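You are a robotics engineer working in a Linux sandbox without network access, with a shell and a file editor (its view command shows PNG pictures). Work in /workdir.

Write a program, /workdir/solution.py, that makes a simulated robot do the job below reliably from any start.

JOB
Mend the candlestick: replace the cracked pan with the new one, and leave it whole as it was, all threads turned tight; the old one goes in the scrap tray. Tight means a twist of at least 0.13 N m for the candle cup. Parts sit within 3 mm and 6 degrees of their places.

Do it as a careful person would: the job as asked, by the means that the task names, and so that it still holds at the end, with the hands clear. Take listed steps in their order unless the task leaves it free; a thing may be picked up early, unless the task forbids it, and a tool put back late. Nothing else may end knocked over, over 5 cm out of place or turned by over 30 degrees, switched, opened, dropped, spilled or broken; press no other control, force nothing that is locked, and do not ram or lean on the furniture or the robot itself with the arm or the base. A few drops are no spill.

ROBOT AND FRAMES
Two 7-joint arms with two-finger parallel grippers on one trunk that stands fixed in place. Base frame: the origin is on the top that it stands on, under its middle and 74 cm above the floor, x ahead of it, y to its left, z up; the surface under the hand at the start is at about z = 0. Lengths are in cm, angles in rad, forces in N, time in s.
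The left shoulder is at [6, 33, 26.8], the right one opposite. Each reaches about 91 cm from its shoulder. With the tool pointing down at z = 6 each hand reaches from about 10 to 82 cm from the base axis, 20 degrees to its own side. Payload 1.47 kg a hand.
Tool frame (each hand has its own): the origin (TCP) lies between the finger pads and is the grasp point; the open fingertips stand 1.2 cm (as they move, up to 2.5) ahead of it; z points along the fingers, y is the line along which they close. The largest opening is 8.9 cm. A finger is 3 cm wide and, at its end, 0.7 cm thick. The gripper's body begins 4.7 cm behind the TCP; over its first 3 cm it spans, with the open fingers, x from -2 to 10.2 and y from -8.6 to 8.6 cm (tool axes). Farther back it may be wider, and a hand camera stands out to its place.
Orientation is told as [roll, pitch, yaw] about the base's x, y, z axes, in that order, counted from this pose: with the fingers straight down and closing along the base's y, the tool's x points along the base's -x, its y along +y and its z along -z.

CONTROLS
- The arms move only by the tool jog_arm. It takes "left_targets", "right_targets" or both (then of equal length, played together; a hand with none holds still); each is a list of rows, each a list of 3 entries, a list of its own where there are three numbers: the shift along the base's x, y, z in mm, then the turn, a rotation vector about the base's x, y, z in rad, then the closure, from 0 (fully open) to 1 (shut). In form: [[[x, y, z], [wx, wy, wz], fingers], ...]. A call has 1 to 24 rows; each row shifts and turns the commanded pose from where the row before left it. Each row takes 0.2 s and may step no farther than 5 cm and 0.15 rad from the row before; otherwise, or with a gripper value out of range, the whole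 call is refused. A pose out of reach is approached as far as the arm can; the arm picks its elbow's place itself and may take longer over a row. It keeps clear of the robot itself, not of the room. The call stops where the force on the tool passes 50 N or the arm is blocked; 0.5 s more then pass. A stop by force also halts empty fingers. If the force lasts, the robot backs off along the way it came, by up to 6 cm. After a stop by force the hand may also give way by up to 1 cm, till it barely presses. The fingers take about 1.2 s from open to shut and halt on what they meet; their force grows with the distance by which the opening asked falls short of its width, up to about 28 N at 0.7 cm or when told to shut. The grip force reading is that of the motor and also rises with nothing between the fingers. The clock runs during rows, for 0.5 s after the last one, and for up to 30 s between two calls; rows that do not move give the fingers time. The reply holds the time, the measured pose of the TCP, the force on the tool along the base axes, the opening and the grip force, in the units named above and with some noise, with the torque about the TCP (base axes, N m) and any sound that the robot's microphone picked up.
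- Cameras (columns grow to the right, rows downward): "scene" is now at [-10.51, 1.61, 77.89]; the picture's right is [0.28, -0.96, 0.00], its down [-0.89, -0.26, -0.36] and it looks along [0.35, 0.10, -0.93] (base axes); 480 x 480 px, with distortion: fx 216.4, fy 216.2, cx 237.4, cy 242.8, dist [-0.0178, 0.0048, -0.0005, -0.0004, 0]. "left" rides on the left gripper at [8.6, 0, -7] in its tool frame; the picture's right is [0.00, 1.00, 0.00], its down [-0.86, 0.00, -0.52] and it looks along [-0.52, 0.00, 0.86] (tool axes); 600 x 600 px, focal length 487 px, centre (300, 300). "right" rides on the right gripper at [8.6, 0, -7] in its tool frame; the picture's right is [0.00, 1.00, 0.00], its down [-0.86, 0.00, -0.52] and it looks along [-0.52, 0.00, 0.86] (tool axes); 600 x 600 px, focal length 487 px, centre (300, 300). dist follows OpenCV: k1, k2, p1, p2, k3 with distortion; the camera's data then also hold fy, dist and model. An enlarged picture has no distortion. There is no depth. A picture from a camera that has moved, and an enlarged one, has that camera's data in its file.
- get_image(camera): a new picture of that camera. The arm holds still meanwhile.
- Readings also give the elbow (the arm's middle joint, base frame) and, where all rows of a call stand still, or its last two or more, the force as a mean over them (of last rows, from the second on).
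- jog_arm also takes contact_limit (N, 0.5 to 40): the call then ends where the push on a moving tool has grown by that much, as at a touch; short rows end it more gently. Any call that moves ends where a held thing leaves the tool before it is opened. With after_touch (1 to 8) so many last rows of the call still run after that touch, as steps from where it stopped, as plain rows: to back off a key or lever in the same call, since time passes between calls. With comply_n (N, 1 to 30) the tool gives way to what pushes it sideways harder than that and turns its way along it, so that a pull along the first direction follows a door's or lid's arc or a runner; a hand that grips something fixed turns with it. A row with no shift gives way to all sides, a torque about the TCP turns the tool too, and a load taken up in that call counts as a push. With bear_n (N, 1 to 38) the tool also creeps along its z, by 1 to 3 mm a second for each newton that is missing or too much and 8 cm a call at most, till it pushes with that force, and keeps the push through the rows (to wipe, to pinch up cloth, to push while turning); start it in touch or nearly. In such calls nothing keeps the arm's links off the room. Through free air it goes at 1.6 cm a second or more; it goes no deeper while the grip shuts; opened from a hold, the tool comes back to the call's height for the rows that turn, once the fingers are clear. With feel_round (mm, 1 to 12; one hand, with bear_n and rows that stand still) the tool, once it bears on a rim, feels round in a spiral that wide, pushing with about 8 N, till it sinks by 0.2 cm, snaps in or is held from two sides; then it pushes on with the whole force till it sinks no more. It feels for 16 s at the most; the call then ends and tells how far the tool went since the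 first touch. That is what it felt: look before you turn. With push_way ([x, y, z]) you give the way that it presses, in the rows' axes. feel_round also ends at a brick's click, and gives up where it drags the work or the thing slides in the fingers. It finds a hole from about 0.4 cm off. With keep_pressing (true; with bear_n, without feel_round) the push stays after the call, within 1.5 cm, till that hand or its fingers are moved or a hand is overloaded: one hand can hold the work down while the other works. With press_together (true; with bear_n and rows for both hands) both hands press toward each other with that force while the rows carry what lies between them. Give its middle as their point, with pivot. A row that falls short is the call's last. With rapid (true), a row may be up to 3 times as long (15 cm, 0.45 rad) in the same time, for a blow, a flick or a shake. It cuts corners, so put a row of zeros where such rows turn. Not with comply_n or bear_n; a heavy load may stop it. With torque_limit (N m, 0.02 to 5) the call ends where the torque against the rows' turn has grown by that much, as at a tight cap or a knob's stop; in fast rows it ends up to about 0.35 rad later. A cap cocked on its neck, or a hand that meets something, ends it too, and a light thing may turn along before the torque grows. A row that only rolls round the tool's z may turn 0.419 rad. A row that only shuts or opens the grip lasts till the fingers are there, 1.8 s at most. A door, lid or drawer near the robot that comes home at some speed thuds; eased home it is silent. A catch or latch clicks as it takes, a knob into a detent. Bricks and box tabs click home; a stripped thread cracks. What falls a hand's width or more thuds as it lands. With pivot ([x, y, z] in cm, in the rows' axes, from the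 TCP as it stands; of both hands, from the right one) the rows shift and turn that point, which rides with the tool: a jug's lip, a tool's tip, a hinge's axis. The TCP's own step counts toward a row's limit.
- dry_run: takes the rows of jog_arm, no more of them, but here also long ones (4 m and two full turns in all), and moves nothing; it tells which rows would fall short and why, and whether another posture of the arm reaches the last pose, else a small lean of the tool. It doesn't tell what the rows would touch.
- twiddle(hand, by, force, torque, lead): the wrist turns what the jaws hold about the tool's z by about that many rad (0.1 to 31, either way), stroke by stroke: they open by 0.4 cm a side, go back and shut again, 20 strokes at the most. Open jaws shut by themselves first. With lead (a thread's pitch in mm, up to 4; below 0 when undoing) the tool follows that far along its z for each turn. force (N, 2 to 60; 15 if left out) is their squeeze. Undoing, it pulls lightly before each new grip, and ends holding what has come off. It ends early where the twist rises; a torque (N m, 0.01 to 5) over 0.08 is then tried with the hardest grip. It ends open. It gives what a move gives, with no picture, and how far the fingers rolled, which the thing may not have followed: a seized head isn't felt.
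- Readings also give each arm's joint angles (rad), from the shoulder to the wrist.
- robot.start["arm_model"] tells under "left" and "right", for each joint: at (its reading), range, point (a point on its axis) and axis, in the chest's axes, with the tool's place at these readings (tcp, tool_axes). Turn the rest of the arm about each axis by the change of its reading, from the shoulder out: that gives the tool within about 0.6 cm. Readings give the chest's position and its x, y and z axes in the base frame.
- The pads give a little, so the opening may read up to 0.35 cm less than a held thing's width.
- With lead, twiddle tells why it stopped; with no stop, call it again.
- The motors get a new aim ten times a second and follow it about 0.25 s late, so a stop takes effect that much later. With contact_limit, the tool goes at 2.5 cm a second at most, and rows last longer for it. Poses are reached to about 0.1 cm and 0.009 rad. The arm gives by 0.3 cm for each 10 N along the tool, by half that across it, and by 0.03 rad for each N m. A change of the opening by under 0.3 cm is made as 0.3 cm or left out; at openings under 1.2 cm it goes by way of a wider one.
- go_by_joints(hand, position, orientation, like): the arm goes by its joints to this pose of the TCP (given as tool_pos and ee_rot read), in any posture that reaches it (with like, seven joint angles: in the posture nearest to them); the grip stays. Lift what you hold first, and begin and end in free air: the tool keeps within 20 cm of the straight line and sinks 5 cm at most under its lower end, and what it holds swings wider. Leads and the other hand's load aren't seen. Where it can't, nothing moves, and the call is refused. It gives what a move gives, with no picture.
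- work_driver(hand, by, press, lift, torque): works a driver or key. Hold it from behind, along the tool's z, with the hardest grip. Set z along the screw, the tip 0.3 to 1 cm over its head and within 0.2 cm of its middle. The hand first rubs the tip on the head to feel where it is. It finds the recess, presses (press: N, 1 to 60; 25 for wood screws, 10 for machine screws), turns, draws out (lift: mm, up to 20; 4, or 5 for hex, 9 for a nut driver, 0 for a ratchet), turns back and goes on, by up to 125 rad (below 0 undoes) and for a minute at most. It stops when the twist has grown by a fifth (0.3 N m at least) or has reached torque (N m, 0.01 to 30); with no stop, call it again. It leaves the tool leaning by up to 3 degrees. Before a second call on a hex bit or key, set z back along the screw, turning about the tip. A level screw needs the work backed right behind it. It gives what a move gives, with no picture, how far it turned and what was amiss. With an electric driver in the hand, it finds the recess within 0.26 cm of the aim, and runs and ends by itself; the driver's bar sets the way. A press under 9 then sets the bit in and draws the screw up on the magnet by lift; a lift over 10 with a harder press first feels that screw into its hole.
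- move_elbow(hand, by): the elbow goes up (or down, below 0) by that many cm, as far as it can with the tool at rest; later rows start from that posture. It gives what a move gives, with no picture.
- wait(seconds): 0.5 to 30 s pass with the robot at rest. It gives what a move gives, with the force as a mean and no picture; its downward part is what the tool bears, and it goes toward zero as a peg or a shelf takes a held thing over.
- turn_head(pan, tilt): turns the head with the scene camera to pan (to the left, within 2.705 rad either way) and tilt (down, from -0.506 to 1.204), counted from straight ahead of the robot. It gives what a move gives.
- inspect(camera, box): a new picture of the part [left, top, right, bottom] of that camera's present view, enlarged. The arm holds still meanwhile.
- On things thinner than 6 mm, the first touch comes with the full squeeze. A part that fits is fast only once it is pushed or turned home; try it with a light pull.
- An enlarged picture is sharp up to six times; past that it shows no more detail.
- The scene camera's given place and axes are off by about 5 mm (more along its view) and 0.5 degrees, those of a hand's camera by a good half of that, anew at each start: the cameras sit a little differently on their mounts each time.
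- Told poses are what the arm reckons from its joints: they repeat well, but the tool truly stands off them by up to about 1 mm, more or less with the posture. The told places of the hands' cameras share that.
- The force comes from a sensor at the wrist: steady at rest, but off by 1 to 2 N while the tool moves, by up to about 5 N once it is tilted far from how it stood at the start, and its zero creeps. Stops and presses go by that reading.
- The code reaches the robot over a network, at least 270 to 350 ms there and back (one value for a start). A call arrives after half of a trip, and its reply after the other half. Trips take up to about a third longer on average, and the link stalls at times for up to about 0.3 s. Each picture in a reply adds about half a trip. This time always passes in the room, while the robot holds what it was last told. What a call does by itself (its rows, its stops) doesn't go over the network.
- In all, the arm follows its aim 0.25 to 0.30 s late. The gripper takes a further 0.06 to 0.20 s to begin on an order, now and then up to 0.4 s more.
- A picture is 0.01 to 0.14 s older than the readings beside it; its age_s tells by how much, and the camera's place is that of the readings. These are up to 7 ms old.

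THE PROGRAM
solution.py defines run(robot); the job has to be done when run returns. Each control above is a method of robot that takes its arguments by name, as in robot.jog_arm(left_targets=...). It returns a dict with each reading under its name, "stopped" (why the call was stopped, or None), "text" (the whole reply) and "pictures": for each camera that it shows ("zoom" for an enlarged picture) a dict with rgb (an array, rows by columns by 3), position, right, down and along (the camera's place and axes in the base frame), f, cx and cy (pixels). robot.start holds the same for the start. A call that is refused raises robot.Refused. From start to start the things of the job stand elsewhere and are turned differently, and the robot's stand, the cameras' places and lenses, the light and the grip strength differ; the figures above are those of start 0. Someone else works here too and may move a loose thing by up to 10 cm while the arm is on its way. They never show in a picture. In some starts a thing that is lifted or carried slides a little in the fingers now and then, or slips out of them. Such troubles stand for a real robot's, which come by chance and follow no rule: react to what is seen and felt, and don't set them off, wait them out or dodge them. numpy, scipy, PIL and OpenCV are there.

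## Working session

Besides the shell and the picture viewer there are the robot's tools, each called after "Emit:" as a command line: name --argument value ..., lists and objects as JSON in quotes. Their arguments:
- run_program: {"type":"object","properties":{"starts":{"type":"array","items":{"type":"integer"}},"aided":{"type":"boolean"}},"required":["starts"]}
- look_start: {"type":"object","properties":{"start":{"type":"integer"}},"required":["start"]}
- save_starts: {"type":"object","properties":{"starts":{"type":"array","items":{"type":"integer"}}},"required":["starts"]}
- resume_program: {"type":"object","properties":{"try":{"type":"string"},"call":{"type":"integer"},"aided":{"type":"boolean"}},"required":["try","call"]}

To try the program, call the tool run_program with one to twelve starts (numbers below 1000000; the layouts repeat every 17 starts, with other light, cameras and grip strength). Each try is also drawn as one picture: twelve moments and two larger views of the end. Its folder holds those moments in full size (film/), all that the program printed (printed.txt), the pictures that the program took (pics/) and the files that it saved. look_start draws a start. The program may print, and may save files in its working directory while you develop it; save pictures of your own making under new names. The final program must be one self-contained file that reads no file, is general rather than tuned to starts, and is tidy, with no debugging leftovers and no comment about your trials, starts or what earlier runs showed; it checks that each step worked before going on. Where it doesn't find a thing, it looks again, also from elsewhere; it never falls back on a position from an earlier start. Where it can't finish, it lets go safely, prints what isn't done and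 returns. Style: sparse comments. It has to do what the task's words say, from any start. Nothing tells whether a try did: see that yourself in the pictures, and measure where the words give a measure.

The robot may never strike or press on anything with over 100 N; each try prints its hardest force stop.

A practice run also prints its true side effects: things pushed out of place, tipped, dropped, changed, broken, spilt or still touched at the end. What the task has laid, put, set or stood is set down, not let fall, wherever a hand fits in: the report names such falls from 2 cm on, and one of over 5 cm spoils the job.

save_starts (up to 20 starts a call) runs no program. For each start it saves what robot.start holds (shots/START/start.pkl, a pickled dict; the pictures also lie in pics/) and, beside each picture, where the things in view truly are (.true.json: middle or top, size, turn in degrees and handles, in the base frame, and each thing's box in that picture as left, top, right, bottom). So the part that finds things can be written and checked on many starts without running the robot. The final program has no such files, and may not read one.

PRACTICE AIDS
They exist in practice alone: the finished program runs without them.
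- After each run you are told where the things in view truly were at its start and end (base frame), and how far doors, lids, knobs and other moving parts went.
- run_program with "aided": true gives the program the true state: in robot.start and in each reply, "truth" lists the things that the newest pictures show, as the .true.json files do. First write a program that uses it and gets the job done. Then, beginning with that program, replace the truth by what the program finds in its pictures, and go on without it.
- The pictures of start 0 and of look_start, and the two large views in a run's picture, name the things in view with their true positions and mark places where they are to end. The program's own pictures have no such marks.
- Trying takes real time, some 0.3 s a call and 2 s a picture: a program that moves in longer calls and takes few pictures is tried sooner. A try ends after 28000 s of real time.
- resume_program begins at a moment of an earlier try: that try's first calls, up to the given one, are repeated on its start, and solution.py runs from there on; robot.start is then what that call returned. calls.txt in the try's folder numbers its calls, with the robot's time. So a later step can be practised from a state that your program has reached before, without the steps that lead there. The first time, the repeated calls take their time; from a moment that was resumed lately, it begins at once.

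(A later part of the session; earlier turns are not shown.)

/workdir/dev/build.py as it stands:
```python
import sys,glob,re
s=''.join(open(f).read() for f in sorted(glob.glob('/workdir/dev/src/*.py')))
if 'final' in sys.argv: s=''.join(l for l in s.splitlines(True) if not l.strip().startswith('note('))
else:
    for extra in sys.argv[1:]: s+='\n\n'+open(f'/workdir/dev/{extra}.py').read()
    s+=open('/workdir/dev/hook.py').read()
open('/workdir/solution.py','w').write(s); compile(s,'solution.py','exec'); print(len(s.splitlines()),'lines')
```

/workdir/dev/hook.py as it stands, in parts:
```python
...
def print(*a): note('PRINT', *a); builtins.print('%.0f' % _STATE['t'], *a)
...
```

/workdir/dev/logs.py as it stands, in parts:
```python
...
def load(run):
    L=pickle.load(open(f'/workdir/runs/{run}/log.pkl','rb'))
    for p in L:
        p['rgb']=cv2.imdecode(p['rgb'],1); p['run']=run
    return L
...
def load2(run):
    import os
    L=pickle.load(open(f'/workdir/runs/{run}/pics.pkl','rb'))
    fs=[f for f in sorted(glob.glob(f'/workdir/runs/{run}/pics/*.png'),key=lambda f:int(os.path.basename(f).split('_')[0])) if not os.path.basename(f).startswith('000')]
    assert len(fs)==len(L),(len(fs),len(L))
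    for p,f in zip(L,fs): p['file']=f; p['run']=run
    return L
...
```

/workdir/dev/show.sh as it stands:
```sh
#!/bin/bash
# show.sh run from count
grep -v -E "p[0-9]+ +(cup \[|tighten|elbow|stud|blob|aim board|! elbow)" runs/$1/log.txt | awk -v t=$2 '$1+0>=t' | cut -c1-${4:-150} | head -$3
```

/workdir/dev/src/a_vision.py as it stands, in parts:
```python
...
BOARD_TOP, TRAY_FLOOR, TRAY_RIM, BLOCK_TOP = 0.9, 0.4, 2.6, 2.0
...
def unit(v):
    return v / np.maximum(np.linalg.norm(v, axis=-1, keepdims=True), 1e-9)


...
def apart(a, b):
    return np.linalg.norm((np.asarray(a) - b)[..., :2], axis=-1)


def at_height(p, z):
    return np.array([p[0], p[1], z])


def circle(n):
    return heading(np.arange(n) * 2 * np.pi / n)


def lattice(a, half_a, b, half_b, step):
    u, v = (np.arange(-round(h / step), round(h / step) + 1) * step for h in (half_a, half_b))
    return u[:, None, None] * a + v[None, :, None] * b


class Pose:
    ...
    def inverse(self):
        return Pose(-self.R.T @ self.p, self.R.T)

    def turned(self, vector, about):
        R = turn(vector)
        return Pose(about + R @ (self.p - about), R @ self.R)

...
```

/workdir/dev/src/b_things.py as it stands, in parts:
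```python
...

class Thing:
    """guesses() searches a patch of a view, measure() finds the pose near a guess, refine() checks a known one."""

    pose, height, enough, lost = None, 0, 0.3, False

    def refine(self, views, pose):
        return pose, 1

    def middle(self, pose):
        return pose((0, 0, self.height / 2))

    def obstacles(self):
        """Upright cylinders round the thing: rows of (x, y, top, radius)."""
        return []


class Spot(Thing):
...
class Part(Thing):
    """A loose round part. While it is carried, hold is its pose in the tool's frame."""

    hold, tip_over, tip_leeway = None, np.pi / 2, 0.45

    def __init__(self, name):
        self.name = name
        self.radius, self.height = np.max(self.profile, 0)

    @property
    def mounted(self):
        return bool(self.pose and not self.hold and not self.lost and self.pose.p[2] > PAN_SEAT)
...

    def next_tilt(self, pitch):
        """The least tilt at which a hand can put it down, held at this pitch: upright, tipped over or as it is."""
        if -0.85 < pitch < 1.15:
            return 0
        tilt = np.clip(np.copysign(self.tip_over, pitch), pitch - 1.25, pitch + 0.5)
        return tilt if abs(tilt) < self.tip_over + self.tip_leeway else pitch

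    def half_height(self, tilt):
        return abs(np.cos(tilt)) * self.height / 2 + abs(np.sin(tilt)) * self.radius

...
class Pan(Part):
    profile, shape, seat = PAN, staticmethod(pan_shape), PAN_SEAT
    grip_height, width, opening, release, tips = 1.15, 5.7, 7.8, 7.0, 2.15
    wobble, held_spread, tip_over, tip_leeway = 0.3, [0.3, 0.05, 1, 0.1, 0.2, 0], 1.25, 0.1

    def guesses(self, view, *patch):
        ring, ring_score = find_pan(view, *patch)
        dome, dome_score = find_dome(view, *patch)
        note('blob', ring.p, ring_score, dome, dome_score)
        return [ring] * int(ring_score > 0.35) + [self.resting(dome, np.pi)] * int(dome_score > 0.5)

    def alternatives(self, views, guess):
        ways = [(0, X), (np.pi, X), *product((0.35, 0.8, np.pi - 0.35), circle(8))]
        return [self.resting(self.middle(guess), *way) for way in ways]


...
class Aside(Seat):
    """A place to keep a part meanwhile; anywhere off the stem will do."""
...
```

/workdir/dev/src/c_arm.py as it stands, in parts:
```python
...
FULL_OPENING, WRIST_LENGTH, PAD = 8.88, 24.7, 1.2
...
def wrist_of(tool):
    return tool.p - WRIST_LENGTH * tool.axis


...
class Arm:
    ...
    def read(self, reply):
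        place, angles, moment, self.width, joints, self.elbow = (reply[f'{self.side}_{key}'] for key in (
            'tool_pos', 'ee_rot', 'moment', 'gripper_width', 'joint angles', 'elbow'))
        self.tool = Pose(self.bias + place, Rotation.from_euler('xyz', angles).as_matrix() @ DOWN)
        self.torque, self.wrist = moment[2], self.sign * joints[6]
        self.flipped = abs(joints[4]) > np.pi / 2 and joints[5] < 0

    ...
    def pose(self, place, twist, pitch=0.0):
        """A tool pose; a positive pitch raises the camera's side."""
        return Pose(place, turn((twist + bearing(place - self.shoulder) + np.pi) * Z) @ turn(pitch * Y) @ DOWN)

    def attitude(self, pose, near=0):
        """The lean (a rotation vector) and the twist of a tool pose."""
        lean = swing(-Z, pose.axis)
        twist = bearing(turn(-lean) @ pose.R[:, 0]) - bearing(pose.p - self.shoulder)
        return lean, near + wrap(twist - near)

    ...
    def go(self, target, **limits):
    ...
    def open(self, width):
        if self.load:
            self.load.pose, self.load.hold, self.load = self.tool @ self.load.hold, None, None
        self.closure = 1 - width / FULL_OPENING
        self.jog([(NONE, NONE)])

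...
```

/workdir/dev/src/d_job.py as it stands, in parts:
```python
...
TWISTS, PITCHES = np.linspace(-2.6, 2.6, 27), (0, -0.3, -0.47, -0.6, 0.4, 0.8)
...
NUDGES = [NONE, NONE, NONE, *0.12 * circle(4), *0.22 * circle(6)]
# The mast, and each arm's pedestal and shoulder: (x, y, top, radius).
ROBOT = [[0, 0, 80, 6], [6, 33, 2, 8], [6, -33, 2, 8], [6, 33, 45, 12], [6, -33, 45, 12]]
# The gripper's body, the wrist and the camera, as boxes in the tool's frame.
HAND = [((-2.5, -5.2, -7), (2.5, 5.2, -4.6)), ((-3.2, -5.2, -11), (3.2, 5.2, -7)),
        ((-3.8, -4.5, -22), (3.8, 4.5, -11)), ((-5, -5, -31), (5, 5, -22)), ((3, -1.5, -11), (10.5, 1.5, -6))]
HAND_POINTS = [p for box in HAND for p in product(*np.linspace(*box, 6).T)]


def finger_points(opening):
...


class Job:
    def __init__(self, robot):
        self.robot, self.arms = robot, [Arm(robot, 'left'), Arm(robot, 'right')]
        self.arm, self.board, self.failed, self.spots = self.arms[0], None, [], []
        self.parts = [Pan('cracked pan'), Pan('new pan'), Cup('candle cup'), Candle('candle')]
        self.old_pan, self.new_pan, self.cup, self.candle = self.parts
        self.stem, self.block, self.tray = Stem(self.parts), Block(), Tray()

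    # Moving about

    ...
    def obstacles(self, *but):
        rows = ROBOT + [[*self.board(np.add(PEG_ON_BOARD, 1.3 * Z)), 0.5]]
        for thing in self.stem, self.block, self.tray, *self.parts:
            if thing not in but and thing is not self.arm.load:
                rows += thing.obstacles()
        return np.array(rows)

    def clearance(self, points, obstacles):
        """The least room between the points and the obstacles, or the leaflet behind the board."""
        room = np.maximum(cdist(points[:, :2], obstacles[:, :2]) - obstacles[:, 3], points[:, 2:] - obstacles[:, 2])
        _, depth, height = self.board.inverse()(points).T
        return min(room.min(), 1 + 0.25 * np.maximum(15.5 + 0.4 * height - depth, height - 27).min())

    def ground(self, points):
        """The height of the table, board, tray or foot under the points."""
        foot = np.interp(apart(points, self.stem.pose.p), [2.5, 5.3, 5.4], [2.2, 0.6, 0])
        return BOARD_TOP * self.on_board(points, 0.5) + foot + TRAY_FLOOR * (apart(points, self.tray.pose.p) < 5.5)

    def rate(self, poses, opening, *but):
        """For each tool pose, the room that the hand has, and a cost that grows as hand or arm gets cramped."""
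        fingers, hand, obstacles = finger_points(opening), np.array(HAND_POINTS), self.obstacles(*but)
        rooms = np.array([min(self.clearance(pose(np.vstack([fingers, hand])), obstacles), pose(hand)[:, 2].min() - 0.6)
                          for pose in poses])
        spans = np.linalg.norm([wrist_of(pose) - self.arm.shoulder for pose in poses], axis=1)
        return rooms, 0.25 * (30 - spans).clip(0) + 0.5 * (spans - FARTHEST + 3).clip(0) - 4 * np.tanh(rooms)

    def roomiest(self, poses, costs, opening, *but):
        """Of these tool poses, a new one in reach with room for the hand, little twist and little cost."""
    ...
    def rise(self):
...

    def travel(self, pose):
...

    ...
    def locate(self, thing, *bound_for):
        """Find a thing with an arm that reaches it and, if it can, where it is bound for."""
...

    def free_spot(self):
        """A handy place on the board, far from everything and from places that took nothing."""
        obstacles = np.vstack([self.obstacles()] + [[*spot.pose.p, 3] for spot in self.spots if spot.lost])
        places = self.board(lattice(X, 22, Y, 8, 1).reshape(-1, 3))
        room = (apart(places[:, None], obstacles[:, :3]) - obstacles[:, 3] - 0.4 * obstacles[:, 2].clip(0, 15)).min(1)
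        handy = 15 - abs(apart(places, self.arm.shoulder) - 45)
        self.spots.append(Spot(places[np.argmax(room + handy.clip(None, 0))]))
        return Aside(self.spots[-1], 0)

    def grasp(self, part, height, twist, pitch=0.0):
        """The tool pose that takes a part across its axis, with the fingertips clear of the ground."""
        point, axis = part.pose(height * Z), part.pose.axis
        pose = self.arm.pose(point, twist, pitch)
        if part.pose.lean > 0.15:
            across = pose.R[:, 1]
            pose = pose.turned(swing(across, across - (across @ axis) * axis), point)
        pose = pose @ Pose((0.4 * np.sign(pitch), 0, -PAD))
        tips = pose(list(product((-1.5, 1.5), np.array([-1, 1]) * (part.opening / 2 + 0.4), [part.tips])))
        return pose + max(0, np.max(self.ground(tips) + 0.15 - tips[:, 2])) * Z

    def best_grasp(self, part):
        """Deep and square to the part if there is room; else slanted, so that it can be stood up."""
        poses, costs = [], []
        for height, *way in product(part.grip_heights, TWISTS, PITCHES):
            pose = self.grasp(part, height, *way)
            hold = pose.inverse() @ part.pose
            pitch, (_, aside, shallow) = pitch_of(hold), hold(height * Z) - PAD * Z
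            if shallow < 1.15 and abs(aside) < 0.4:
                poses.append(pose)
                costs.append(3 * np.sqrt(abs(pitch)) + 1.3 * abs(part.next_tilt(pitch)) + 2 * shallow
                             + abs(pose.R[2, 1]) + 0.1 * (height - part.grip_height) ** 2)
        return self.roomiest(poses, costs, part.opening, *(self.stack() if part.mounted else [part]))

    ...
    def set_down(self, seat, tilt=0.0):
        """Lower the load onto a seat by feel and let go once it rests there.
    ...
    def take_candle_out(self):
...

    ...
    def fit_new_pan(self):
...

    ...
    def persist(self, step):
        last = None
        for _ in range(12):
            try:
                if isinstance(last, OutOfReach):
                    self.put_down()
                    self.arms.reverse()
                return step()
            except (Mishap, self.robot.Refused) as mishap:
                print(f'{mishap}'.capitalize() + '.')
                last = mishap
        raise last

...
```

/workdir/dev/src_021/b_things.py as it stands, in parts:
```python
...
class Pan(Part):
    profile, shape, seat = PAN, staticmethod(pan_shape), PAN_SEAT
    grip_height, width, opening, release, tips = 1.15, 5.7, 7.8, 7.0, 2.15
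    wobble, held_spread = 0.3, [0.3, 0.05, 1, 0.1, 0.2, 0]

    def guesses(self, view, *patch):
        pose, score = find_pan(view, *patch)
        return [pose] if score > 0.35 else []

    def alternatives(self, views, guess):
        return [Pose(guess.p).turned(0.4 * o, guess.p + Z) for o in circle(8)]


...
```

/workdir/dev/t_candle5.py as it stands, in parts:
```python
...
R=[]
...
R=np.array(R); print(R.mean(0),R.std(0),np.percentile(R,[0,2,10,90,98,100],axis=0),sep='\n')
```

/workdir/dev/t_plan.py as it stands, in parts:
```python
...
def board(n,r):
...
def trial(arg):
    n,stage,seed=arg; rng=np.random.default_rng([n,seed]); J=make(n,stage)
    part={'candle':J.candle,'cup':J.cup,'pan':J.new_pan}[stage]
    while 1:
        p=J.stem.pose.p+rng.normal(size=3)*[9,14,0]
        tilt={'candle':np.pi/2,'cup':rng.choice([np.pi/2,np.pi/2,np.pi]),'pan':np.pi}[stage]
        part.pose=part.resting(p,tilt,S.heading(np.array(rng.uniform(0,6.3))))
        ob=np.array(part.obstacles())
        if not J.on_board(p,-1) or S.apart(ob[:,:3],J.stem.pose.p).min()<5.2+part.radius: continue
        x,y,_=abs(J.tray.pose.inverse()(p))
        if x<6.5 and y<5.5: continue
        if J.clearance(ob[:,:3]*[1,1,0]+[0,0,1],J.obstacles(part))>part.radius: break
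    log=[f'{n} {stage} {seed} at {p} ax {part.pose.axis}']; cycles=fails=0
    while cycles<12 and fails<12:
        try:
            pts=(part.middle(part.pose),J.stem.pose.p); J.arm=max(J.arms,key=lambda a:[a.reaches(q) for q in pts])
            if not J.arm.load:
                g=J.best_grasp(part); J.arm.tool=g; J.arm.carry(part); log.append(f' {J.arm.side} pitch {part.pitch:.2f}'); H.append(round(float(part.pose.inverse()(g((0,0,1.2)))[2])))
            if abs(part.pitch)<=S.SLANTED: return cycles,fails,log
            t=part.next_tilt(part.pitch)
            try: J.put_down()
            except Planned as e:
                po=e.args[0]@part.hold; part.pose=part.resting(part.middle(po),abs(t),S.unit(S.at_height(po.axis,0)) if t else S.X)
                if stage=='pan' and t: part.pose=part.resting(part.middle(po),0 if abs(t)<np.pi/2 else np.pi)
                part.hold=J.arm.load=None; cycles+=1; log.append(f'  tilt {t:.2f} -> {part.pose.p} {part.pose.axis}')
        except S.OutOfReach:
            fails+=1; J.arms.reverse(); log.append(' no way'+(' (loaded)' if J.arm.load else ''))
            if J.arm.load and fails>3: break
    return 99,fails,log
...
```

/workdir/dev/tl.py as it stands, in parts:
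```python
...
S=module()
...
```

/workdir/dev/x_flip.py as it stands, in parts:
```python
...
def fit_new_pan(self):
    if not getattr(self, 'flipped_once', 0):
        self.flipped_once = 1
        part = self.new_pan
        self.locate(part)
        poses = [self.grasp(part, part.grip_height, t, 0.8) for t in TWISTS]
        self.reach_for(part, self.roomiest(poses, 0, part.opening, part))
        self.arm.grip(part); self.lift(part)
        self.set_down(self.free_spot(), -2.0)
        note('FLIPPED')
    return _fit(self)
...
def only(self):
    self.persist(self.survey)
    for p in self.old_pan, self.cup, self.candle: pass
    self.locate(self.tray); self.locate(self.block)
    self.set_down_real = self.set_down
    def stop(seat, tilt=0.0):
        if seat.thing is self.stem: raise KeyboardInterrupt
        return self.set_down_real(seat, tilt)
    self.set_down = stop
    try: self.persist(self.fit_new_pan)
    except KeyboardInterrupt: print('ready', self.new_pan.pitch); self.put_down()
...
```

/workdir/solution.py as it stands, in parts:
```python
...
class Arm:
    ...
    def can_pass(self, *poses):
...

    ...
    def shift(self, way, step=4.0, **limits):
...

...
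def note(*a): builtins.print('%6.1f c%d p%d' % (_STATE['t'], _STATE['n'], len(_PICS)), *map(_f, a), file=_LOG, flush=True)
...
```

View /workdir/runs/028_start3/film.png

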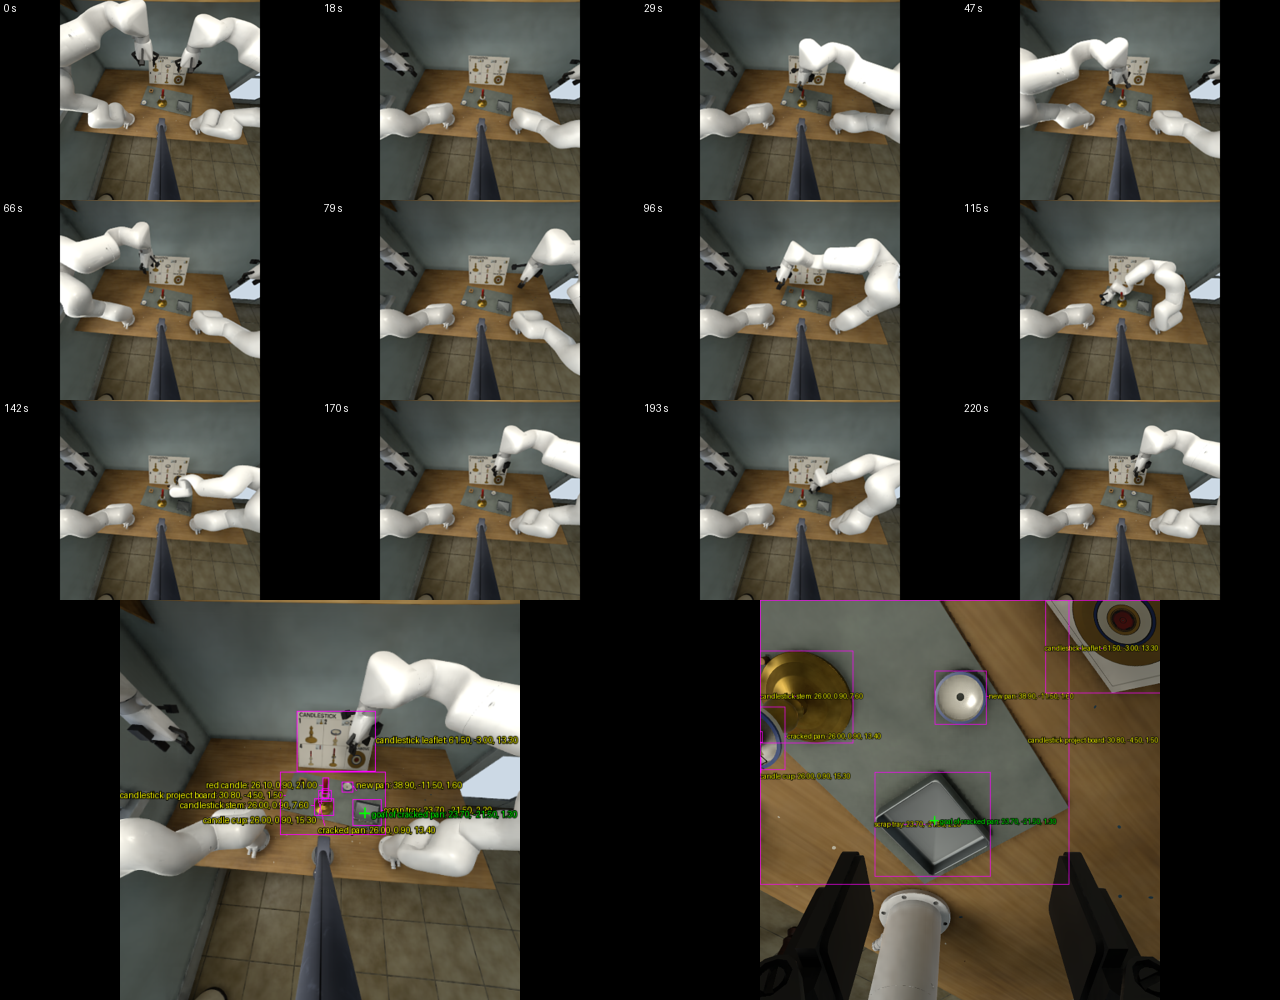

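```bash
cd /workdir && python - <<'E'
import pickle,numpy as np
s=pickle.load(open('shots/0/start.pkl','rb')); m=s['arm_model']['right']
print(type(m), m.keys() if isinstance(m,dict) else '')
for k,v in m.items():
    if isinstance(v,list) and isinstance(v[0],dict):
        for j in v: print(j)
    else: print(k,v)
print(s['right_elbow'],s['right_tool_pos'])
E
grep -l "leant" runs/0[12]*/log.txt | head -20; grep -h "leant" runs/02[4-7]*/log.txt | cut -c1-110 | awk '{$1=$2=$3=""}1' | sort | uniq -c | sort -rn | head
```

```text
<class 'dict'> dict_keys(['at', 'range', 'point', 'axis', 'slides', 'tcp', 'tool_axes'])
at [0.75974, -0.27768, 0.06859, 1.83993, 0.01902, 1.58057, -2.31605]
range [[-3.05433, 3.05433], [-2.02458, 2.05949], [-3.05433, 3.05433], [-0.05236, 3.15905], [-3.05433, 3.05433], [-1.65806, 3.10669], [-3.05433, 3.05433]]
point [[6.0, -33.0, 0.0], [6.0, -33.0, 0.0], [0.18, -38.53, 28.18], [3.58, -34.8, 29.62], [26.65, -9.57, 37.64], [26.65, -9.57, 37.64], [31.79, -4.0, 27.92]]
axis [[0.0, 0.0, 1.0], [-0.6887, 0.725, 0.0], [-0.1988, -0.1888, 0.9617], [-0.7349, 0.678, -0.0188], [0.6779, 0.7351, 0.0079], [-0.7351, 0.678, 0.0003], [-0.0014, -0.0011, -1.0]]
slides [False, False, False, False, False, False, False]
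tcp [31.77, -4.01, 12.94]
tool_axes [[-1.0, -0.0003, 0.0014], [-0.0003, 1.0, -0.0011], [-0.0014, -0.0011, -1.0]]
[3.59, -34.81, 56.41] [31.78, -4.01, 39.74]
runs/017_start104/log.txt
runs/024_start103/log.txt
runs/028_start0/log.txt
runs/028_start3/log.txt
      1    ! (the left upper arm leant on something, up to 5 N hardest press of base, trunk or arm so
      1    ! (the left upper arm leant on something, up to 132 N hardest press of base, trunk or arm s
      1    ! (the left forearm leant on something, up to 55 N hardest press of base, trunk or arm so f
```

```bash
cd /workdir && cat > dev/fk.py <<'E'
from tl import *
import pickle
def fk(run_start,side,q):
    m=pickle.load(open(f'shots/{run_start%17}/start.pkl','rb'))['arm_model'][side]
    T=Pose(np.zeros(3)); P=[];A=[]
    for p,a,q0,qq in zip(m['point'],m['axis'],m['at'],q):
        p,a=T(p),T.R@a; P.append(p+26.8*Z);A.append(a); T=T.turned(a*(qq-q0),p)
    return np.array(P),np.array(A),T(m['tcp'])+26.8*Z
E
python - <<'E'
import sys; sys.path[:0]=['dev']
from fk import *
np.set_printoptions(suppress=True,precision=2,linewidth=200)
for run,n,idx in ('028_start0',0,(17,18,19)),('028_start3',3,(16,17,19)):
    L=load2(run)
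    for i in idx:
        l=L[i]['last']; q=l['right_joint angles']; P,A,t=fk(n,'right',q); print(run,i,np.array(q),'E',P[3],'P5',P[4],'ax5',A[4],'tcp',t)
E
sed -n 76,82p runs/028_start0/calls.txt
```

```text
028_start0 17 [ 0.6   0.88  0.69  1.78  0.75  0.27 -1.8 ] E [ 24.84 -15.99  42.36] P5 [26.62 12.45 21.84] ax5 [-0.09  0.7  -0.71] tcp [24.97 30.53  3.46]
028_start0 18 [ 0.89  0.32  0.26  1.61  0.75  0.87 -1.36] E [ 13.72 -21.26  53.05] P5 [27.92 10.57 48.84] ax5 [ 0.37  0.87 -0.34] tcp [25.12 30.56 32.73]
028_start0 19 [ 1.18  0.36 -0.11  2.19  2.37  0.18 -2.46] E [ 12.29 -19.14  52.39] P5 [25.18  3.11 28.48] ax5 [ 0.29  0.48 -0.83] tcp [33.73 12.9   6.15]
028_start3 16 [ 0.55  0.55  0.53  2.06  1.04  0.57 -2.15] E [ 20.92 -20.82  49.5 ] P5 [29.34  4.22 26.36] ax5 [ 0.12  0.59 -0.8 ] tcp [25.34 19.8   6.16]
028_start3 17 [ 0.55  0.62  0.53  2.03  1.04  0.55 -2.2 ] E [ 22.41 -19.9   47.9 ] P5 [29.76  4.62 23.87] ax5 [ 0.08  0.57 -0.81] tcp [25.46 19.89  3.49]
028_start3 19 [ 0.27  0.04  0.55  2.67 -1.62  0.68  2.51] E [ 10.84 -28.81  55.87] P5 [ 24.86 -12.76  27.96] ax5 [ 0.27  0.32 -0.91] tcp [ 38.54 -11.22   6.11]
76 133.1 s dry_run
77 136.2 s jog_arm
78 146.2 s jog_arm
79 148.6 s jog_arm
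80 148.9 s get_image
81 152.0 s jog_arm
82 153.5 s jog_arm
```

```bash
cd /workdir && python - <<'E'
p='dev/src/d_job.py'; s=open(p).read()
s=s.replace("ROBOT = [[0, 0, 80, 6], [6, 33, 2, 8], [6, -33, 2, 8], [6, 33, 45, 12], [6, -33, 45, 12]]","ROBOT = np.array([[0, 0, 80, 6], [6, 33, 45, 12], [6, -33, 45, 12]])")
s=s.replace("# The mast, and each arm's pedestal and shoulder: (x, y, top, radius).","# The mast and the shoulders as upright cylinders: (x, y, top, radius).")
s=s.replace("""HAND_POINTS = [p for box in HAND for p in product(*np.linspace(*box, 6).T)]
""","""HAND_POINTS = np.array([p for box in HAND for p in product(*np.linspace(*box, 6).T)])
# The forearm ends somewhere on this ring round the wrist.
WRIST_RING, FOREARM_RADIUS = 7.6 * circle(16) - WRIST_LENGTH * Z, 4.5
""")
s=s.replace("""class Job:
""","""def gaps(points, cylinders):
    return np.maximum(cdist(points[:, :2], cylinders[:, :2]) - cylinders[:, 3], points[:, 2:] - cylinders[:, 2])


class Job:
""")
s=s.replace("rows = ROBOT + [[*self.board","rows = [[*self.board")
old=s[s.index("    def clearance("):s.index("    def ground(")]
new='''    def room(self, pose, opening, obstacles):
        """The least room round the hand and the forearm. The leaflet behind the board counts for less."""
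        body, wrist = pose(HAND_POINTS), wrist_of(pose)
        hand = np.vstack([body, pose(finger_points(opening))])
        back = unit(at_height(self.arm.shoulder - wrist, 0)) + 0.4 * Z
        forearm = np.vstack([pose(WRIST_RING), wrist + np.outer([12, 18, 24], back) - 4 * Z])
        _, depth, height = self.board.inverse()(hand).T
        return min(gaps(hand, np.vstack([obstacles, ROBOT])).min(), body[:, 2].min() - 0.6,
                   min(gaps(forearm, obstacles).min(), forearm[:, 2].min() - BOARD_TOP) - FOREARM_RADIUS,
                   1 + 0.25 * np.maximum(15.5 + 0.4 * height - depth, height - 27).min())

'''
s=s.replace(old,new)
old=s[s.index("        fingers, hand, obstacles = finger_points"):s.index("        spans = np.linalg.norm")]
new='''        obstacles = self.obstacles(*but)
        rooms = np.array([self.room(pose, opening, obstacles) for pose in poses])
'''
s=s.replace(old,new)
s=s.replace("obstacles = np.vstack([self.obstacles()] + [[","obstacles = np.vstack([self.obstacles(), ROBOT] + [[")
open(p,'w').write(s)
p='dev/t_plan.py'; s=open(p).read()
s=s.replace("J.clearance(ob[:,:3]*[1,1,0]+[0,0,1],J.obstacles(part))>part.radius","S.gaps(ob[:,:3]*[1,1,0]+[0,0,1],np.vstack([J.obstacles(part),S.ROBOT])).min()>part.radius")
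open(p,'w').write(s)
p='dev/x_flip.py'; s=open(p).read()
s=s.replace("t, 0.8)","t, -0.6)").replace("-2.0)","-1.82)").replace("self.locate(part)\n","self.locate(part, self.stem.pose.p)\n")
open(p,'w').write(s)
E
time python dev/t_plan.py 6 candle cup pan 2>&1 | tail -60;  python dev/build.py x_flip
```

```text
candle [(1, 59), (2, 43)]
 no way at first 0 loaded 0
cup [(1, 26), (2, 58), (3, 9), (99, 9)]
 no way at first 0 loaded 16
6 cup 3 at [23.04 10.07  0.9 ] ax [ 0.  0. -1.]
 left pitch 2.84
 no way (loaded)
 right pitch 2.84
 no way (loaded)
 no way (loaded)
 no way (loaded)
6 cup 4 at [33.34 -7.64  0.9 ] ax [-0.  0. -1.]
 left pitch 2.84
 no way (loaded)
 right pitch 2.84
 no way (loaded)
 no way (loaded)
 no way (loaded)
pan [(99, 102)]
 no way at first 0 loaded 102
0 pan 0 at [23.65 21.86  0.9 ] ax [-0. -0. -1.]
 right pitch 2.54
 no way (loaded)
 no way (loaded)
 no way (loaded)
 no way (loaded)
0 pan 1 at [37.88  3.87  0.9 ] ax [ 0. -0. -1.]
 left pitch 2.54
 no way (loaded)
 right pitch 2.54
 no way (loaded)
 no way (loaded)
 no way (loaded)
1421 lines
real	1m9.741s
user	2m11.840s
sys	0m0.368s
```

Emit:
run_program --starts '[0,3,4]'

```text
start 0: the program ran to its end; ended at 229 s after 121 calls; force stops 0; side effects: none; picture: runs/029_start0/film.png
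truly, at the start (base frame, cm): candlestick stem middle [20.4, 3.6, 7.6], turned -83.0 degrees; new pan middle [24.7, 31.3, 1.6], turned -53.0 degrees; red candle middle [20.4, 3.6, 21.0], turned -83.0 degrees; candle cup middle [20.4, 3.6, 15.3], turned -83.0 degrees; cracked pan middle [20.4, 3.6, 13.4], turned -83.0 degrees; scrap tray top [22.4, -12.4, 1.3], turned -91.0 degrees; candlestick leaflet middle [52.5, 0.5, 13.3], turned -88.0 degrees; scrap tray middle [22.4, -12.4, 2.2], turned -91.0 degrees; candlestick project board middle [26.6, 5.5, 1.5], turned -91.0 degrees
truly, at the end (base frame, cm): candlestick stem middle [20.4, 3.6, 7.6], turned -83.0 degrees; new pan middle [33.7, 13.3, 1.6], turned 47.0 degrees; red candle middle [20.4, 3.6, 21.0], turned -83.0 degrees; candle cup middle [20.4, 3.6, 15.3], turned -83.0 degrees; cracked pan middle [20.4, 3.6, 13.4], turned -83.0 degrees; scrap tray top [22.4, -12.4, 1.3], turned -91.0 degrees; candlestick leaflet middle [52.5, 0.5, 13.3], turned -88.0 degrees; candlestick project board middle [26.6, 5.5, 1.5], turned -91.0 degrees; scrap tray middle [22.4, -12.4, 2.2], turned -91.0 degrees
94 The right hand has no way there.
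206 ready -0.0076719382066422846

start 3: the program ran to its end; ended at 4636 s after 2070 calls; force stops 0; side effects: none; picture: runs/029_start3/film.png
truly, at the start (base frame, cm): candlestick stem middle [26.1, 0.7, 7.6], turned -90.0 degrees; new pan middle [24.9, 20.3, 1.6], turned -100.0 degrees; red candle middle [26.1, 0.7, 21.0], turned -90.0 degrees; candle cup middle [26.1, 0.7, 15.3], turned -90.0 degrees; cracked pan middle [26.1, 0.7, 13.4], turned -90.0 degrees; scrap tray top [23.7, -21.5, 1.3], turned -100.0 degrees; candlestick project board middle [30.8, -4.5, 1.5], turned -100.0 degrees; scrap tray middle [23.7, -21.5, 2.2], turned -100.0 degrees; candlestick leaflet middle [61.5, -3.0, 13.3], turned -91.0 degrees
truly, at the end (base frame, cm): candlestick stem middle [26.1, 0.7, 7.6], turned -90.0 degrees; new pan middle [38.8, -11.4, 1.6], turned 10.0 degrees; red candle middle [26.1, 0.7, 21.0], turned -90.0 degrees; candle cup middle [26.1, 0.7, 15.3], turned -89.0 degrees; cracked pan middle [26.1, 0.7, 13.4], turned -90.0 degrees; scrap tray top [23.7, -21.5, 1.3], turned -100.0 degrees; candlestick project board middle [30.8, -4.5, 1.5], turned -100.0 degrees; candlestick leaflet middle [61.5, -3.0, 13.3], turned -91.0 degrees; scrap tray middle [23.7, -21.5, 2.2], turned -100.0 degrees
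556 The new pan does not stay in its place.
928 The new pan does not stay in its place.
1300 The new pan does not stay in its place.
1670 The new pan does not stay in its place.
2038 The new pan does not stay in its place.
2409 The new pan does not stay in its place.
2780 The new pan does not stay in its place.
3149 The new pan does not stay in its place.
3523 The new pan does not stay in its place.
3896 The new pan does not stay in its place.
4265 The new pan does not stay in its place.
4636 The new pan does not stay in its place.
Traceback (most recent call last):
  File "solution.py", line 1417, in run
    try: _run(_Robot(robot))
         ~~~~^^^^^^^^^^^^^^^
  File "solution.py", line 1355, in run
    Job(robot).mend()
    ~~~~~~~~~~~~~~~^^
  File "solution.py", line 1381, in only
    try: self.persist(self.fit_new_pan)
         ~~~~~~~~~~~~^^^^^^^^^^^^^^^^^^
  File "solution.py", line 1334, in persist
    raise last
  File "solution.py", line 1330, in persist
    return step()
  File "solution.py", line 1370, in fit_new_pan
    return _fit(self)
  File "solution.py", line 1313, in fit_new_pan
    self.bring(self.new_pan, Seat(self.stem, PAN_SEAT, STUD_TOP - PAN_SEAT))
    ~~~~~~~~~~^^^^^^^^^^^^^^^^^^^^^^^^^^^^^^^^^^^^^^^^^^^^^^^^^^^^^^^^^^^^^^
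  File "solution.py", line 1236, in bring
    raise Mishap(f'the {part.name} does not stay in its place')
<run_path>.Mishap: the new pan does not stay in its place

start 4: the program ran to its end; ended at 229 s after 109 calls; force stops 0; side effects: none; picture: runs/029_start4/film.png
truly, at the start (base frame, cm): candlestick stem middle [37.6, 1.2, 7.6], turned -128.0 degrees; new pan middle [21.3, 11.2, 1.6], turned 78.0 degrees; red candle middle [37.6, 1.2, 21.0], turned -128.0 degrees; candle cup middle [37.6, 1.2, 15.3], turned -128.0 degrees; cracked pan middle [37.6, 1.2, 13.4], turned -128.0 degrees; scrap tray top [27.9, -16.1, 1.3], turned -89.0 degrees; candlestick leaflet middle [57.9, -2.3, 13.3], turned -90.0 degrees; scrap tray middle [27.9, -16.1, 2.2], turned -89.0 degrees; mirror leaflet middle [62.9, 3.0, 81.3], turned -90.0 degrees; candlestick project board middle [31.7, 2.0, 1.5], turned -89.0 degrees
truly, at the end (base frame, cm): candlestick stem middle [37.6, 1.2, 7.6], turned -128.0 degrees; new pan middle [42.0, -19.7, 1.6], turned -65.0 degrees; red candle middle [37.6, 1.2, 21.0], turned -128.0 degrees; candle cup middle [37.6, 1.2, 15.3], turned -128.0 degrees; cracked pan middle [37.6, 1.2, 13.4], turned -128.0 degrees; scrap tray top [27.9, -16.1, 1.3], turned -89.0 degrees; candlestick leaflet middle [57.9, -2.3, 13.3], turned -90.0 degrees; scrap tray middle [27.9, -16.1, 2.2], turned -89.0 degrees; candlestick project board middle [31.7, 2.0, 1.5], turned -89.0 degrees
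117 The left hand has no way there.
205 ready -0.003787946251175941
```

```bash
cd /workdir && dev/show.sh 029_start3 85 30 150
```

```text
  91.6 c58 p16 examine new pan [24.9  20.45  0.93] 1.117 0.786 [-0.1   1.35  0.03]
  91.6 c58 p16 room 1.350 2.597 [ 0.38 -0.46  0.  ] 0
 113.7 c64 p17 reach new pan [-0.02 -0.03 -0.02] 0.830 [-0.07  0.03  0.08]
 116.0 c66 p18 reach new pan [ 0.1   0.06 -0.02] 0.566 [ 0.03 -0.    0.04]
 126.5 c72 p19 held new pan [ 1.29 -0.    2.46] -35.058 0.571 5.720
 126.5 c72 p19 room -0.035 0.840 [ 1.19 -0.23  0.  ] -3.350
 150.6 c82 p20 held new pan [1.28 0.   2.48] -35.106 0.516 5.680
 154.7 c83 p20 lowered new pan True 0.018 [-0.01  0.09  0.02] -1.820
 160.0 c86 p20 FLIPPED
 181.3 c99 p23 examine new pan [40.58 -8.57  3.91] 117.141 0.153 [ 1.45  2.01 -0.14]
 195.2 c111 p29 examine new pan [39.58 -7.19  0.96] 1.877 0.817 [0.05 0.08 0.06]
 195.2 c111 p29 holds new pan [ 13.41  -7.99 -11.74] 1.877
 195.2 c111 p29 room 1.427 1.801 [-0.24  0.18  0.  ] 2.057
 210.4 c116 p30 reach new pan [-0.06 -0.03 -0.08] 0.909 [ 0.04  0.03 -0.03]
 212.7 c118 p31 reach new pan [-0.08 -0.03 -0.07] 0.838 [0.   0.07 0.07]
 223.1 c124 p32 held new pan [0.85 0.02 2.5 ] -17.295 0.833 5.640
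 223.1 c124 p32 room 1.360 0.201 [ 0.27  0.13 -0.  ] 0
 240.3 c128 p33 held new pan [0.84 0.03 2.52] -17.124 0.699 5.640
 244.3 c129 p33 lowered new pan True -0.005 [ 0.05 -0.04 -0.01] 0
 257.6 c138 p36 examine new pan [ 39.15 -11.28   0.9 ] 1.428 0.735 [0.09 0.08 0.  ]
 257.6 c138 p36 holds new pan [ 12.98 -12.08 -11.8 ] 1.428
 257.6 c138 p36 room 1.367 0.200 [ 0.27  0.13 -0.  ] 2.094
 274.8 c143 p37 reach new pan [-0.1  -0.04  0.01] 0.764 [0.01 0.07 0.01]
 277.1 c145 p38 reach new pan [-0.12 -0.03  0.01] 0.734 [-0.01 -0.04  0.05]
 287.6 c151 p39 held new pan [0.79 0.   2.41] -17.433 0.767 5.600
 287.6 c151 p39 room 1.302 0.200 [ 0.28  0.13 -0.  ] 0
 300.8 c155 p40 held new pan [0.77 0.01 2.43] -17.130 0.758 5.600
 304.9 c156 p40 lowered new pan True 0.032 [-0.07  0.04  0.03] 0
 318.2 c165 p43 examine new pan [ 39.01 -11.23   0.91] 1.609 0.806 [ 0.07  0.04 -0.02]
 318.2 c165 p43 holds new pan [ 12.84 -12.03 -11.79] 1.609
```

```bash
cd /workdir && python - <<'E'
p='dev/src/b_things.py'; s=open(p).read()
old=s[s.index("    def next_tilt(self, pitch):"):s.index("    def half_height")]
s=s.replace(old,'')
s=s.replace("hold, tip_over, tip_leeway = None, np.pi / 2, 0.45","hold = None")
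s=s.replace("wobble, held_spread, tip_over, tip_leeway = 0.3, [0.3, 0.05, 1, 0.1, 0.2, 0], 1.25, 0.1","wobble, held_spread = 0.3, [0.3, 0.05, 1, 0.1, 0.2, 0]")
s=s.replace('''class Thing:
''','''def next_tilt(pitch):
    """The least tilt at which a hand can put down a part held at this pitch: upright, on its side or as it is."""
    if -0.85 < pitch < 1.15:
        return 0
    tilt = np.clip(np.copysign(np.pi / 2, pitch), pitch - 1, pitch + 0.55)
    return tilt if abs(tilt) < 1.9 else pitch


class Thing:
''')
open(p,'w').write(s)
p='dev/src/d_job.py'; s=open(p).read()
s=s.replace("part.next_tilt(","next_tilt(")
old=s[s.index("    def free_spot("):s.index("    def grasp(")]
new='''    def free_spot(self):
        """A handy place on the board, far from everything, and not one that was used just before."""
        obstacles = np.vstack([self.obstacles(), ROBOT])
        places = self.board(lattice(X, 22, Y, 8, 1).reshape(-1, 3))
        room = (apart(places[:, None], obstacles[:, :3]) - obstacles[:, 3] - 0.4 * obstacles[:, 2].clip(0, 15)).min(1)
        handy = (15 - abs(apart(places, self.arm.shoulder) - 45)).clip(None, 0)
        used = sum(apart(places, spot) < 4 for spot in self.spots[-3:])
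        self.spots.append(places[np.argmax(room + handy - 5 * used)])
        return Aside(Spot(self.spots[-1]), 0)

'''
s=s.replace(old,new)
open(p,'w').write(s)
p='dev/t_plan.py'; s=open(p).read()
s=s.replace("part.next_tilt(","S.next_tilt(").replace("0 if abs(t)<np.pi/2 else np.pi","0 if abs(t)<1.9 else np.pi")
open(p,'w').write(s)
p='dev/x_flip.py'; s=open(p).read()
s=s.replace("        self.set_down(self.free_spot(), -1.82)\n","""        spot = self.free_spot().place
        poses = [self.arm.pose(spot + 9 * Z, t, 1.85) for t in TWISTS]
        room = self.room; self.room = lambda pose, *a: room(pose + 8 * Z, *a) if abs(self.arm.attitude(pose)[1]) > 0.9 else -5
        pose = self.roomiest(poses, 0, part.opening); del self.room
        self.travel(pose); self.arm.go(pose, contact_limit=3); self.arm.open(8); part.lost = True; part.pose = Pose(spot); self.rise()
""").replace("self.locate(self.tray); self.locate(self.block)","self.locate(self.tray); self.take_candle_out()")
s=s.replace("    try: self.persist(self.fit_new_pan)","    try: self.fit_new_pan()")
open(p,'w').write(s)
E
time python dev/t_plan.py 5 cup pan 2>&1 | tail -60;  python dev/build.py x_flip
```

```text
cup [(1, 23), (2, 43), (3, 19)]
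 no way at first 0 loaded 3
pan [(1, 85)]
 no way at first 0 loaded 0
1427 lines
real	0m26.051s
user	0m48.153s
sys	0m0.279s
```

Emit:
run_program --starts '[3,4]'

```text
start 3: the program ran to its end; ended at 173 s after 108 calls; force stops 0; side effects: cs pan is still touched; picture: runs/030_start3/film.png
truly, at the start (base frame, cm): candlestick stem middle [26.1, 0.7, 7.6], turned -90.0 degrees; new pan middle [24.9, 20.3, 1.6], turned -100.0 degrees; red candle middle [26.1, 0.7, 21.0], turned -90.0 degrees; candle cup middle [26.1, 0.7, 15.3], turned -90.0 degrees; cracked pan middle [26.1, 0.7, 13.4], turned -90.0 degrees; scrap tray top [23.7, -21.5, 1.3], turned -100.0 degrees; candlestick project board middle [30.8, -4.5, 1.5], turned -100.0 degrees; scrap tray middle [23.7, -21.5, 2.2], turned -100.0 degrees; candlestick leaflet middle [61.5, -3.0, 13.3], turned -91.0 degrees
truly, at the end (base frame, cm): candlestick stem middle [26.1, 0.7, 7.6], turned -90.0 degrees; new pan middle [24.9, 20.3, 21.7], turned -100.0 degrees; red candle middle [40.2, 14.2, 6.8], turned -61.0 degrees; candle cup middle [26.1, 0.7, 15.3], turned -90.0 degrees; cracked pan middle [26.1, 0.7, 13.4], turned -90.0 degrees; scrap tray top [23.7, -21.5, 1.3], turned -100.0 degrees; candlestick project board middle [30.8, -4.5, 1.5], turned -100.0 degrees
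Traceback (most recent call last):
  File "solution.py", line 1423, in run
    try: _run(_Robot(robot))
         ~~~~^^^^^^^^^^^^^^^
  File "solution.py", line 1357, in run
    Job(robot).mend()
    ~~~~~~~~~~~~~~~^^
  File "solution.py", line 1387, in only
    try: self.fit_new_pan()
         ~~~~~~~~~~~~~~~~^^
  File "solution.py", line 1373, in fit_new_pan
    pose = self.roomiest(poses, 0, part.opening); del self.room
  File "solution.py", line 966, in roomiest
    raise OutOfReach(f'the {self.arm.side} hand has no way there')
<run_path>.OutOfReach: the right hand has no way there

start 4: the program ran to its end; ended at 173 s after 99 calls; force stops 0; side effects: cs pan is still touched; picture: runs/030_start4/film.png
truly, at the start (base frame, cm): candlestick stem middle [37.6, 1.2, 7.6], turned -128.0 degrees; new pan middle [21.3, 11.2, 1.6], turned 78.0 degrees; red candle middle [37.6, 1.2, 21.0], turned -128.0 degrees; candle cup middle [37.6, 1.2, 15.3], turned -128.0 degrees; cracked pan middle [37.6, 1.2, 13.4], turned -128.0 degrees; scrap tray top [27.9, -16.1, 1.3], turned -89.0 degrees; candlestick leaflet middle [57.9, -2.3, 13.3], turned -90.0 degrees; scrap tray middle [27.9, -16.1, 2.2], turned -89.0 degrees; mirror leaflet middle [62.9, 3.0, 81.3], turned -90.0 degrees; candlestick project board middle [31.7, 2.0, 1.5], turned -89.0 degrees
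truly, at the end (base frame, cm): candlestick stem middle [37.6, 1.2, 7.6], turned -128.0 degrees; new pan middle [21.2, 11.3, 21.6], turned 78.0 degrees; red candle middle [37.4, 22.1, 6.8], turned -101.0 degrees; candle cup middle [37.6, 1.2, 15.3], turned -128.0 degrees; cracked pan middle [37.6, 1.2, 13.4], turned -128.0 degrees; scrap tray top [27.9, -16.1, 1.3], turned -89.0 degrees; candlestick project board middle [31.7, 2.0, 1.5], turned -89.0 degrees; scrap tray middle [27.9, -16.1, 2.2], turned -89.0 degrees; candlestick leaflet middle [57.9, -2.3, 13.3], turned -90.0 degrees
Traceback (most recent call last):
  File "solution.py", line 1423, in run
    try: _run(_Robot(robot))
         ~~~~^^^^^^^^^^^^^^^
  File "solution.py", line 1357, in run
    Job(robot).mend()
    ~~~~~~~~~~~~~~~^^
  File "solution.py", line 1387, in only
    try: self.fit_new_pan()
         ~~~~~~~~~~~~~~~~^^
  File "solution.py", line 1373, in fit_new_pan
    pose = self.roomiest(poses, 0, part.opening); del self.room
  File "solution.py", line 966, in roomiest
    raise OutOfReach(f'the {self.arm.side} hand has no way there')
<run_path>.OutOfReach: the left hand has no way there
```

```bash
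cd /workdir && python - <<'E'
p='dev/x_flip.py'; s=open(p).read()
old=s[s.index("        poses = [self.arm.pose(spot + 9"):s.index("        note('FLIPPED')")]
s=s.replace(old,"""        for t in 0.0, 0.6, -0.6, 1.0, -1.0:
            pose = self.arm.pose(at_height(spot, 25), t, 1.75)
            if self.arm.can_pass(pose): break
        self.arm.go(pose); self.arm.open(8); part.lost = True; part.pose = Pose(spot); self.arm.shift(6 * Z)
""").replace("    try: self.fit_new_pan()","    try: self.persist(self.fit_new_pan)").replace("self.take_candle_out()","self.take_candle_out()")
open(p,'w').write(s)
E
sed -i 's/for _ in range(12):/for _ in range(12):/' dev/src/d_job.py; python dev/build.py x_flip; sed -i 's/for _ in range(12):/for _ in range(4):/' solution.py
```

```text
1427 lines
```

Emit:
run_program --starts '[3,4]'

```text
start 3: the program ran to its end; ended at 323 s after 191 calls; force stops 0; side effects: none; picture: runs/031_start3/film.png
truly, at the start (base frame, cm): candlestick stem middle [26.1, 0.7, 7.6], turned -90.0 degrees; new pan middle [24.9, 20.3, 1.6], turned -100.0 degrees; red candle middle [26.1, 0.7, 21.0], turned -90.0 degrees; candle cup middle [26.1, 0.7, 15.3], turned -90.0 degrees; cracked pan middle [26.1, 0.7, 13.4], turned -90.0 degrees; scrap tray top [23.7, -21.5, 1.3], turned -100.0 degrees; candlestick project board middle [30.8, -4.5, 1.5], turned -100.0 degrees; scrap tray middle [23.7, -21.5, 2.2], turned -100.0 degrees; candlestick leaflet middle [61.5, -3.0, 13.3], turned -91.0 degrees
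truly, at the end (base frame, cm): candlestick stem middle [26.1, 0.7, 7.6], turned -90.0 degrees; new pan middle [38.3, -15.4, 1.6], turned 12.0 degrees; red candle middle [40.1, 14.2, 6.8], turned -61.0 degrees; candle cup middle [26.1, 0.7, 15.3], turned -90.0 degrees; cracked pan middle [26.1, 0.7, 13.4], turned -90.0 degrees; scrap tray top [23.7, -21.5, 1.3], turned -100.0 degrees; candlestick project board middle [30.8, -4.5, 1.5], turned -100.0 degrees; scrap tray middle [23.7, -21.5, 2.2], turned -100.0 degrees; candlestick leaflet middle [61.5, -3.0, 13.3], turned -91.0 degrees
302 ready -0.002134358542865245

start 4: the program ran to its end; ended at 295 s after 161 calls; force stops 0; side effects: none; picture: runs/031_start4/film.png
truly, at the start (base frame, cm): candlestick stem middle [37.6, 1.2, 7.6], turned -128.0 degrees; new pan middle [21.3, 11.2, 1.6], turned 78.0 degrees; red candle middle [37.6, 1.2, 21.0], turned -128.0 degrees; candle cup middle [37.6, 1.2, 15.3], turned -128.0 degrees; cracked pan middle [37.6, 1.2, 13.4], turned -128.0 degrees; scrap tray top [27.9, -16.1, 1.3], turned -89.0 degrees; candlestick leaflet middle [57.9, -2.3, 13.3], turned -90.0 degrees; scrap tray middle [27.9, -16.1, 2.2], turned -89.0 degrees; mirror leaflet middle [62.9, 3.0, 81.3], turned -90.0 degrees; candlestick project board middle [31.7, 2.0, 1.5], turned -89.0 degrees
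truly, at the end (base frame, cm): candlestick stem middle [37.6, 1.2, 7.6], turned -128.0 degrees; new pan middle [41.9, -19.7, 1.6], turned 136.0 degrees; red candle middle [37.3, 22.1, 6.8], turned -101.0 degrees; candle cup middle [37.6, 1.2, 15.3], turned -128.0 degrees; cracked pan middle [37.6, 1.2, 13.4], turned -128.0 degrees; scrap tray top [27.9, -16.1, 1.3], turned -89.0 degrees; scrap tray middle [27.9, -16.1, 2.2], turned -89.0 degrees; candlestick leaflet middle [57.9, -2.3, 13.3], turned -90.0 degrees; candlestick project board middle [31.7, 2.0, 1.5], turned -89.0 degrees
192 The left hand fell short of its aim.
272 ready -0.0022516799014767113
```

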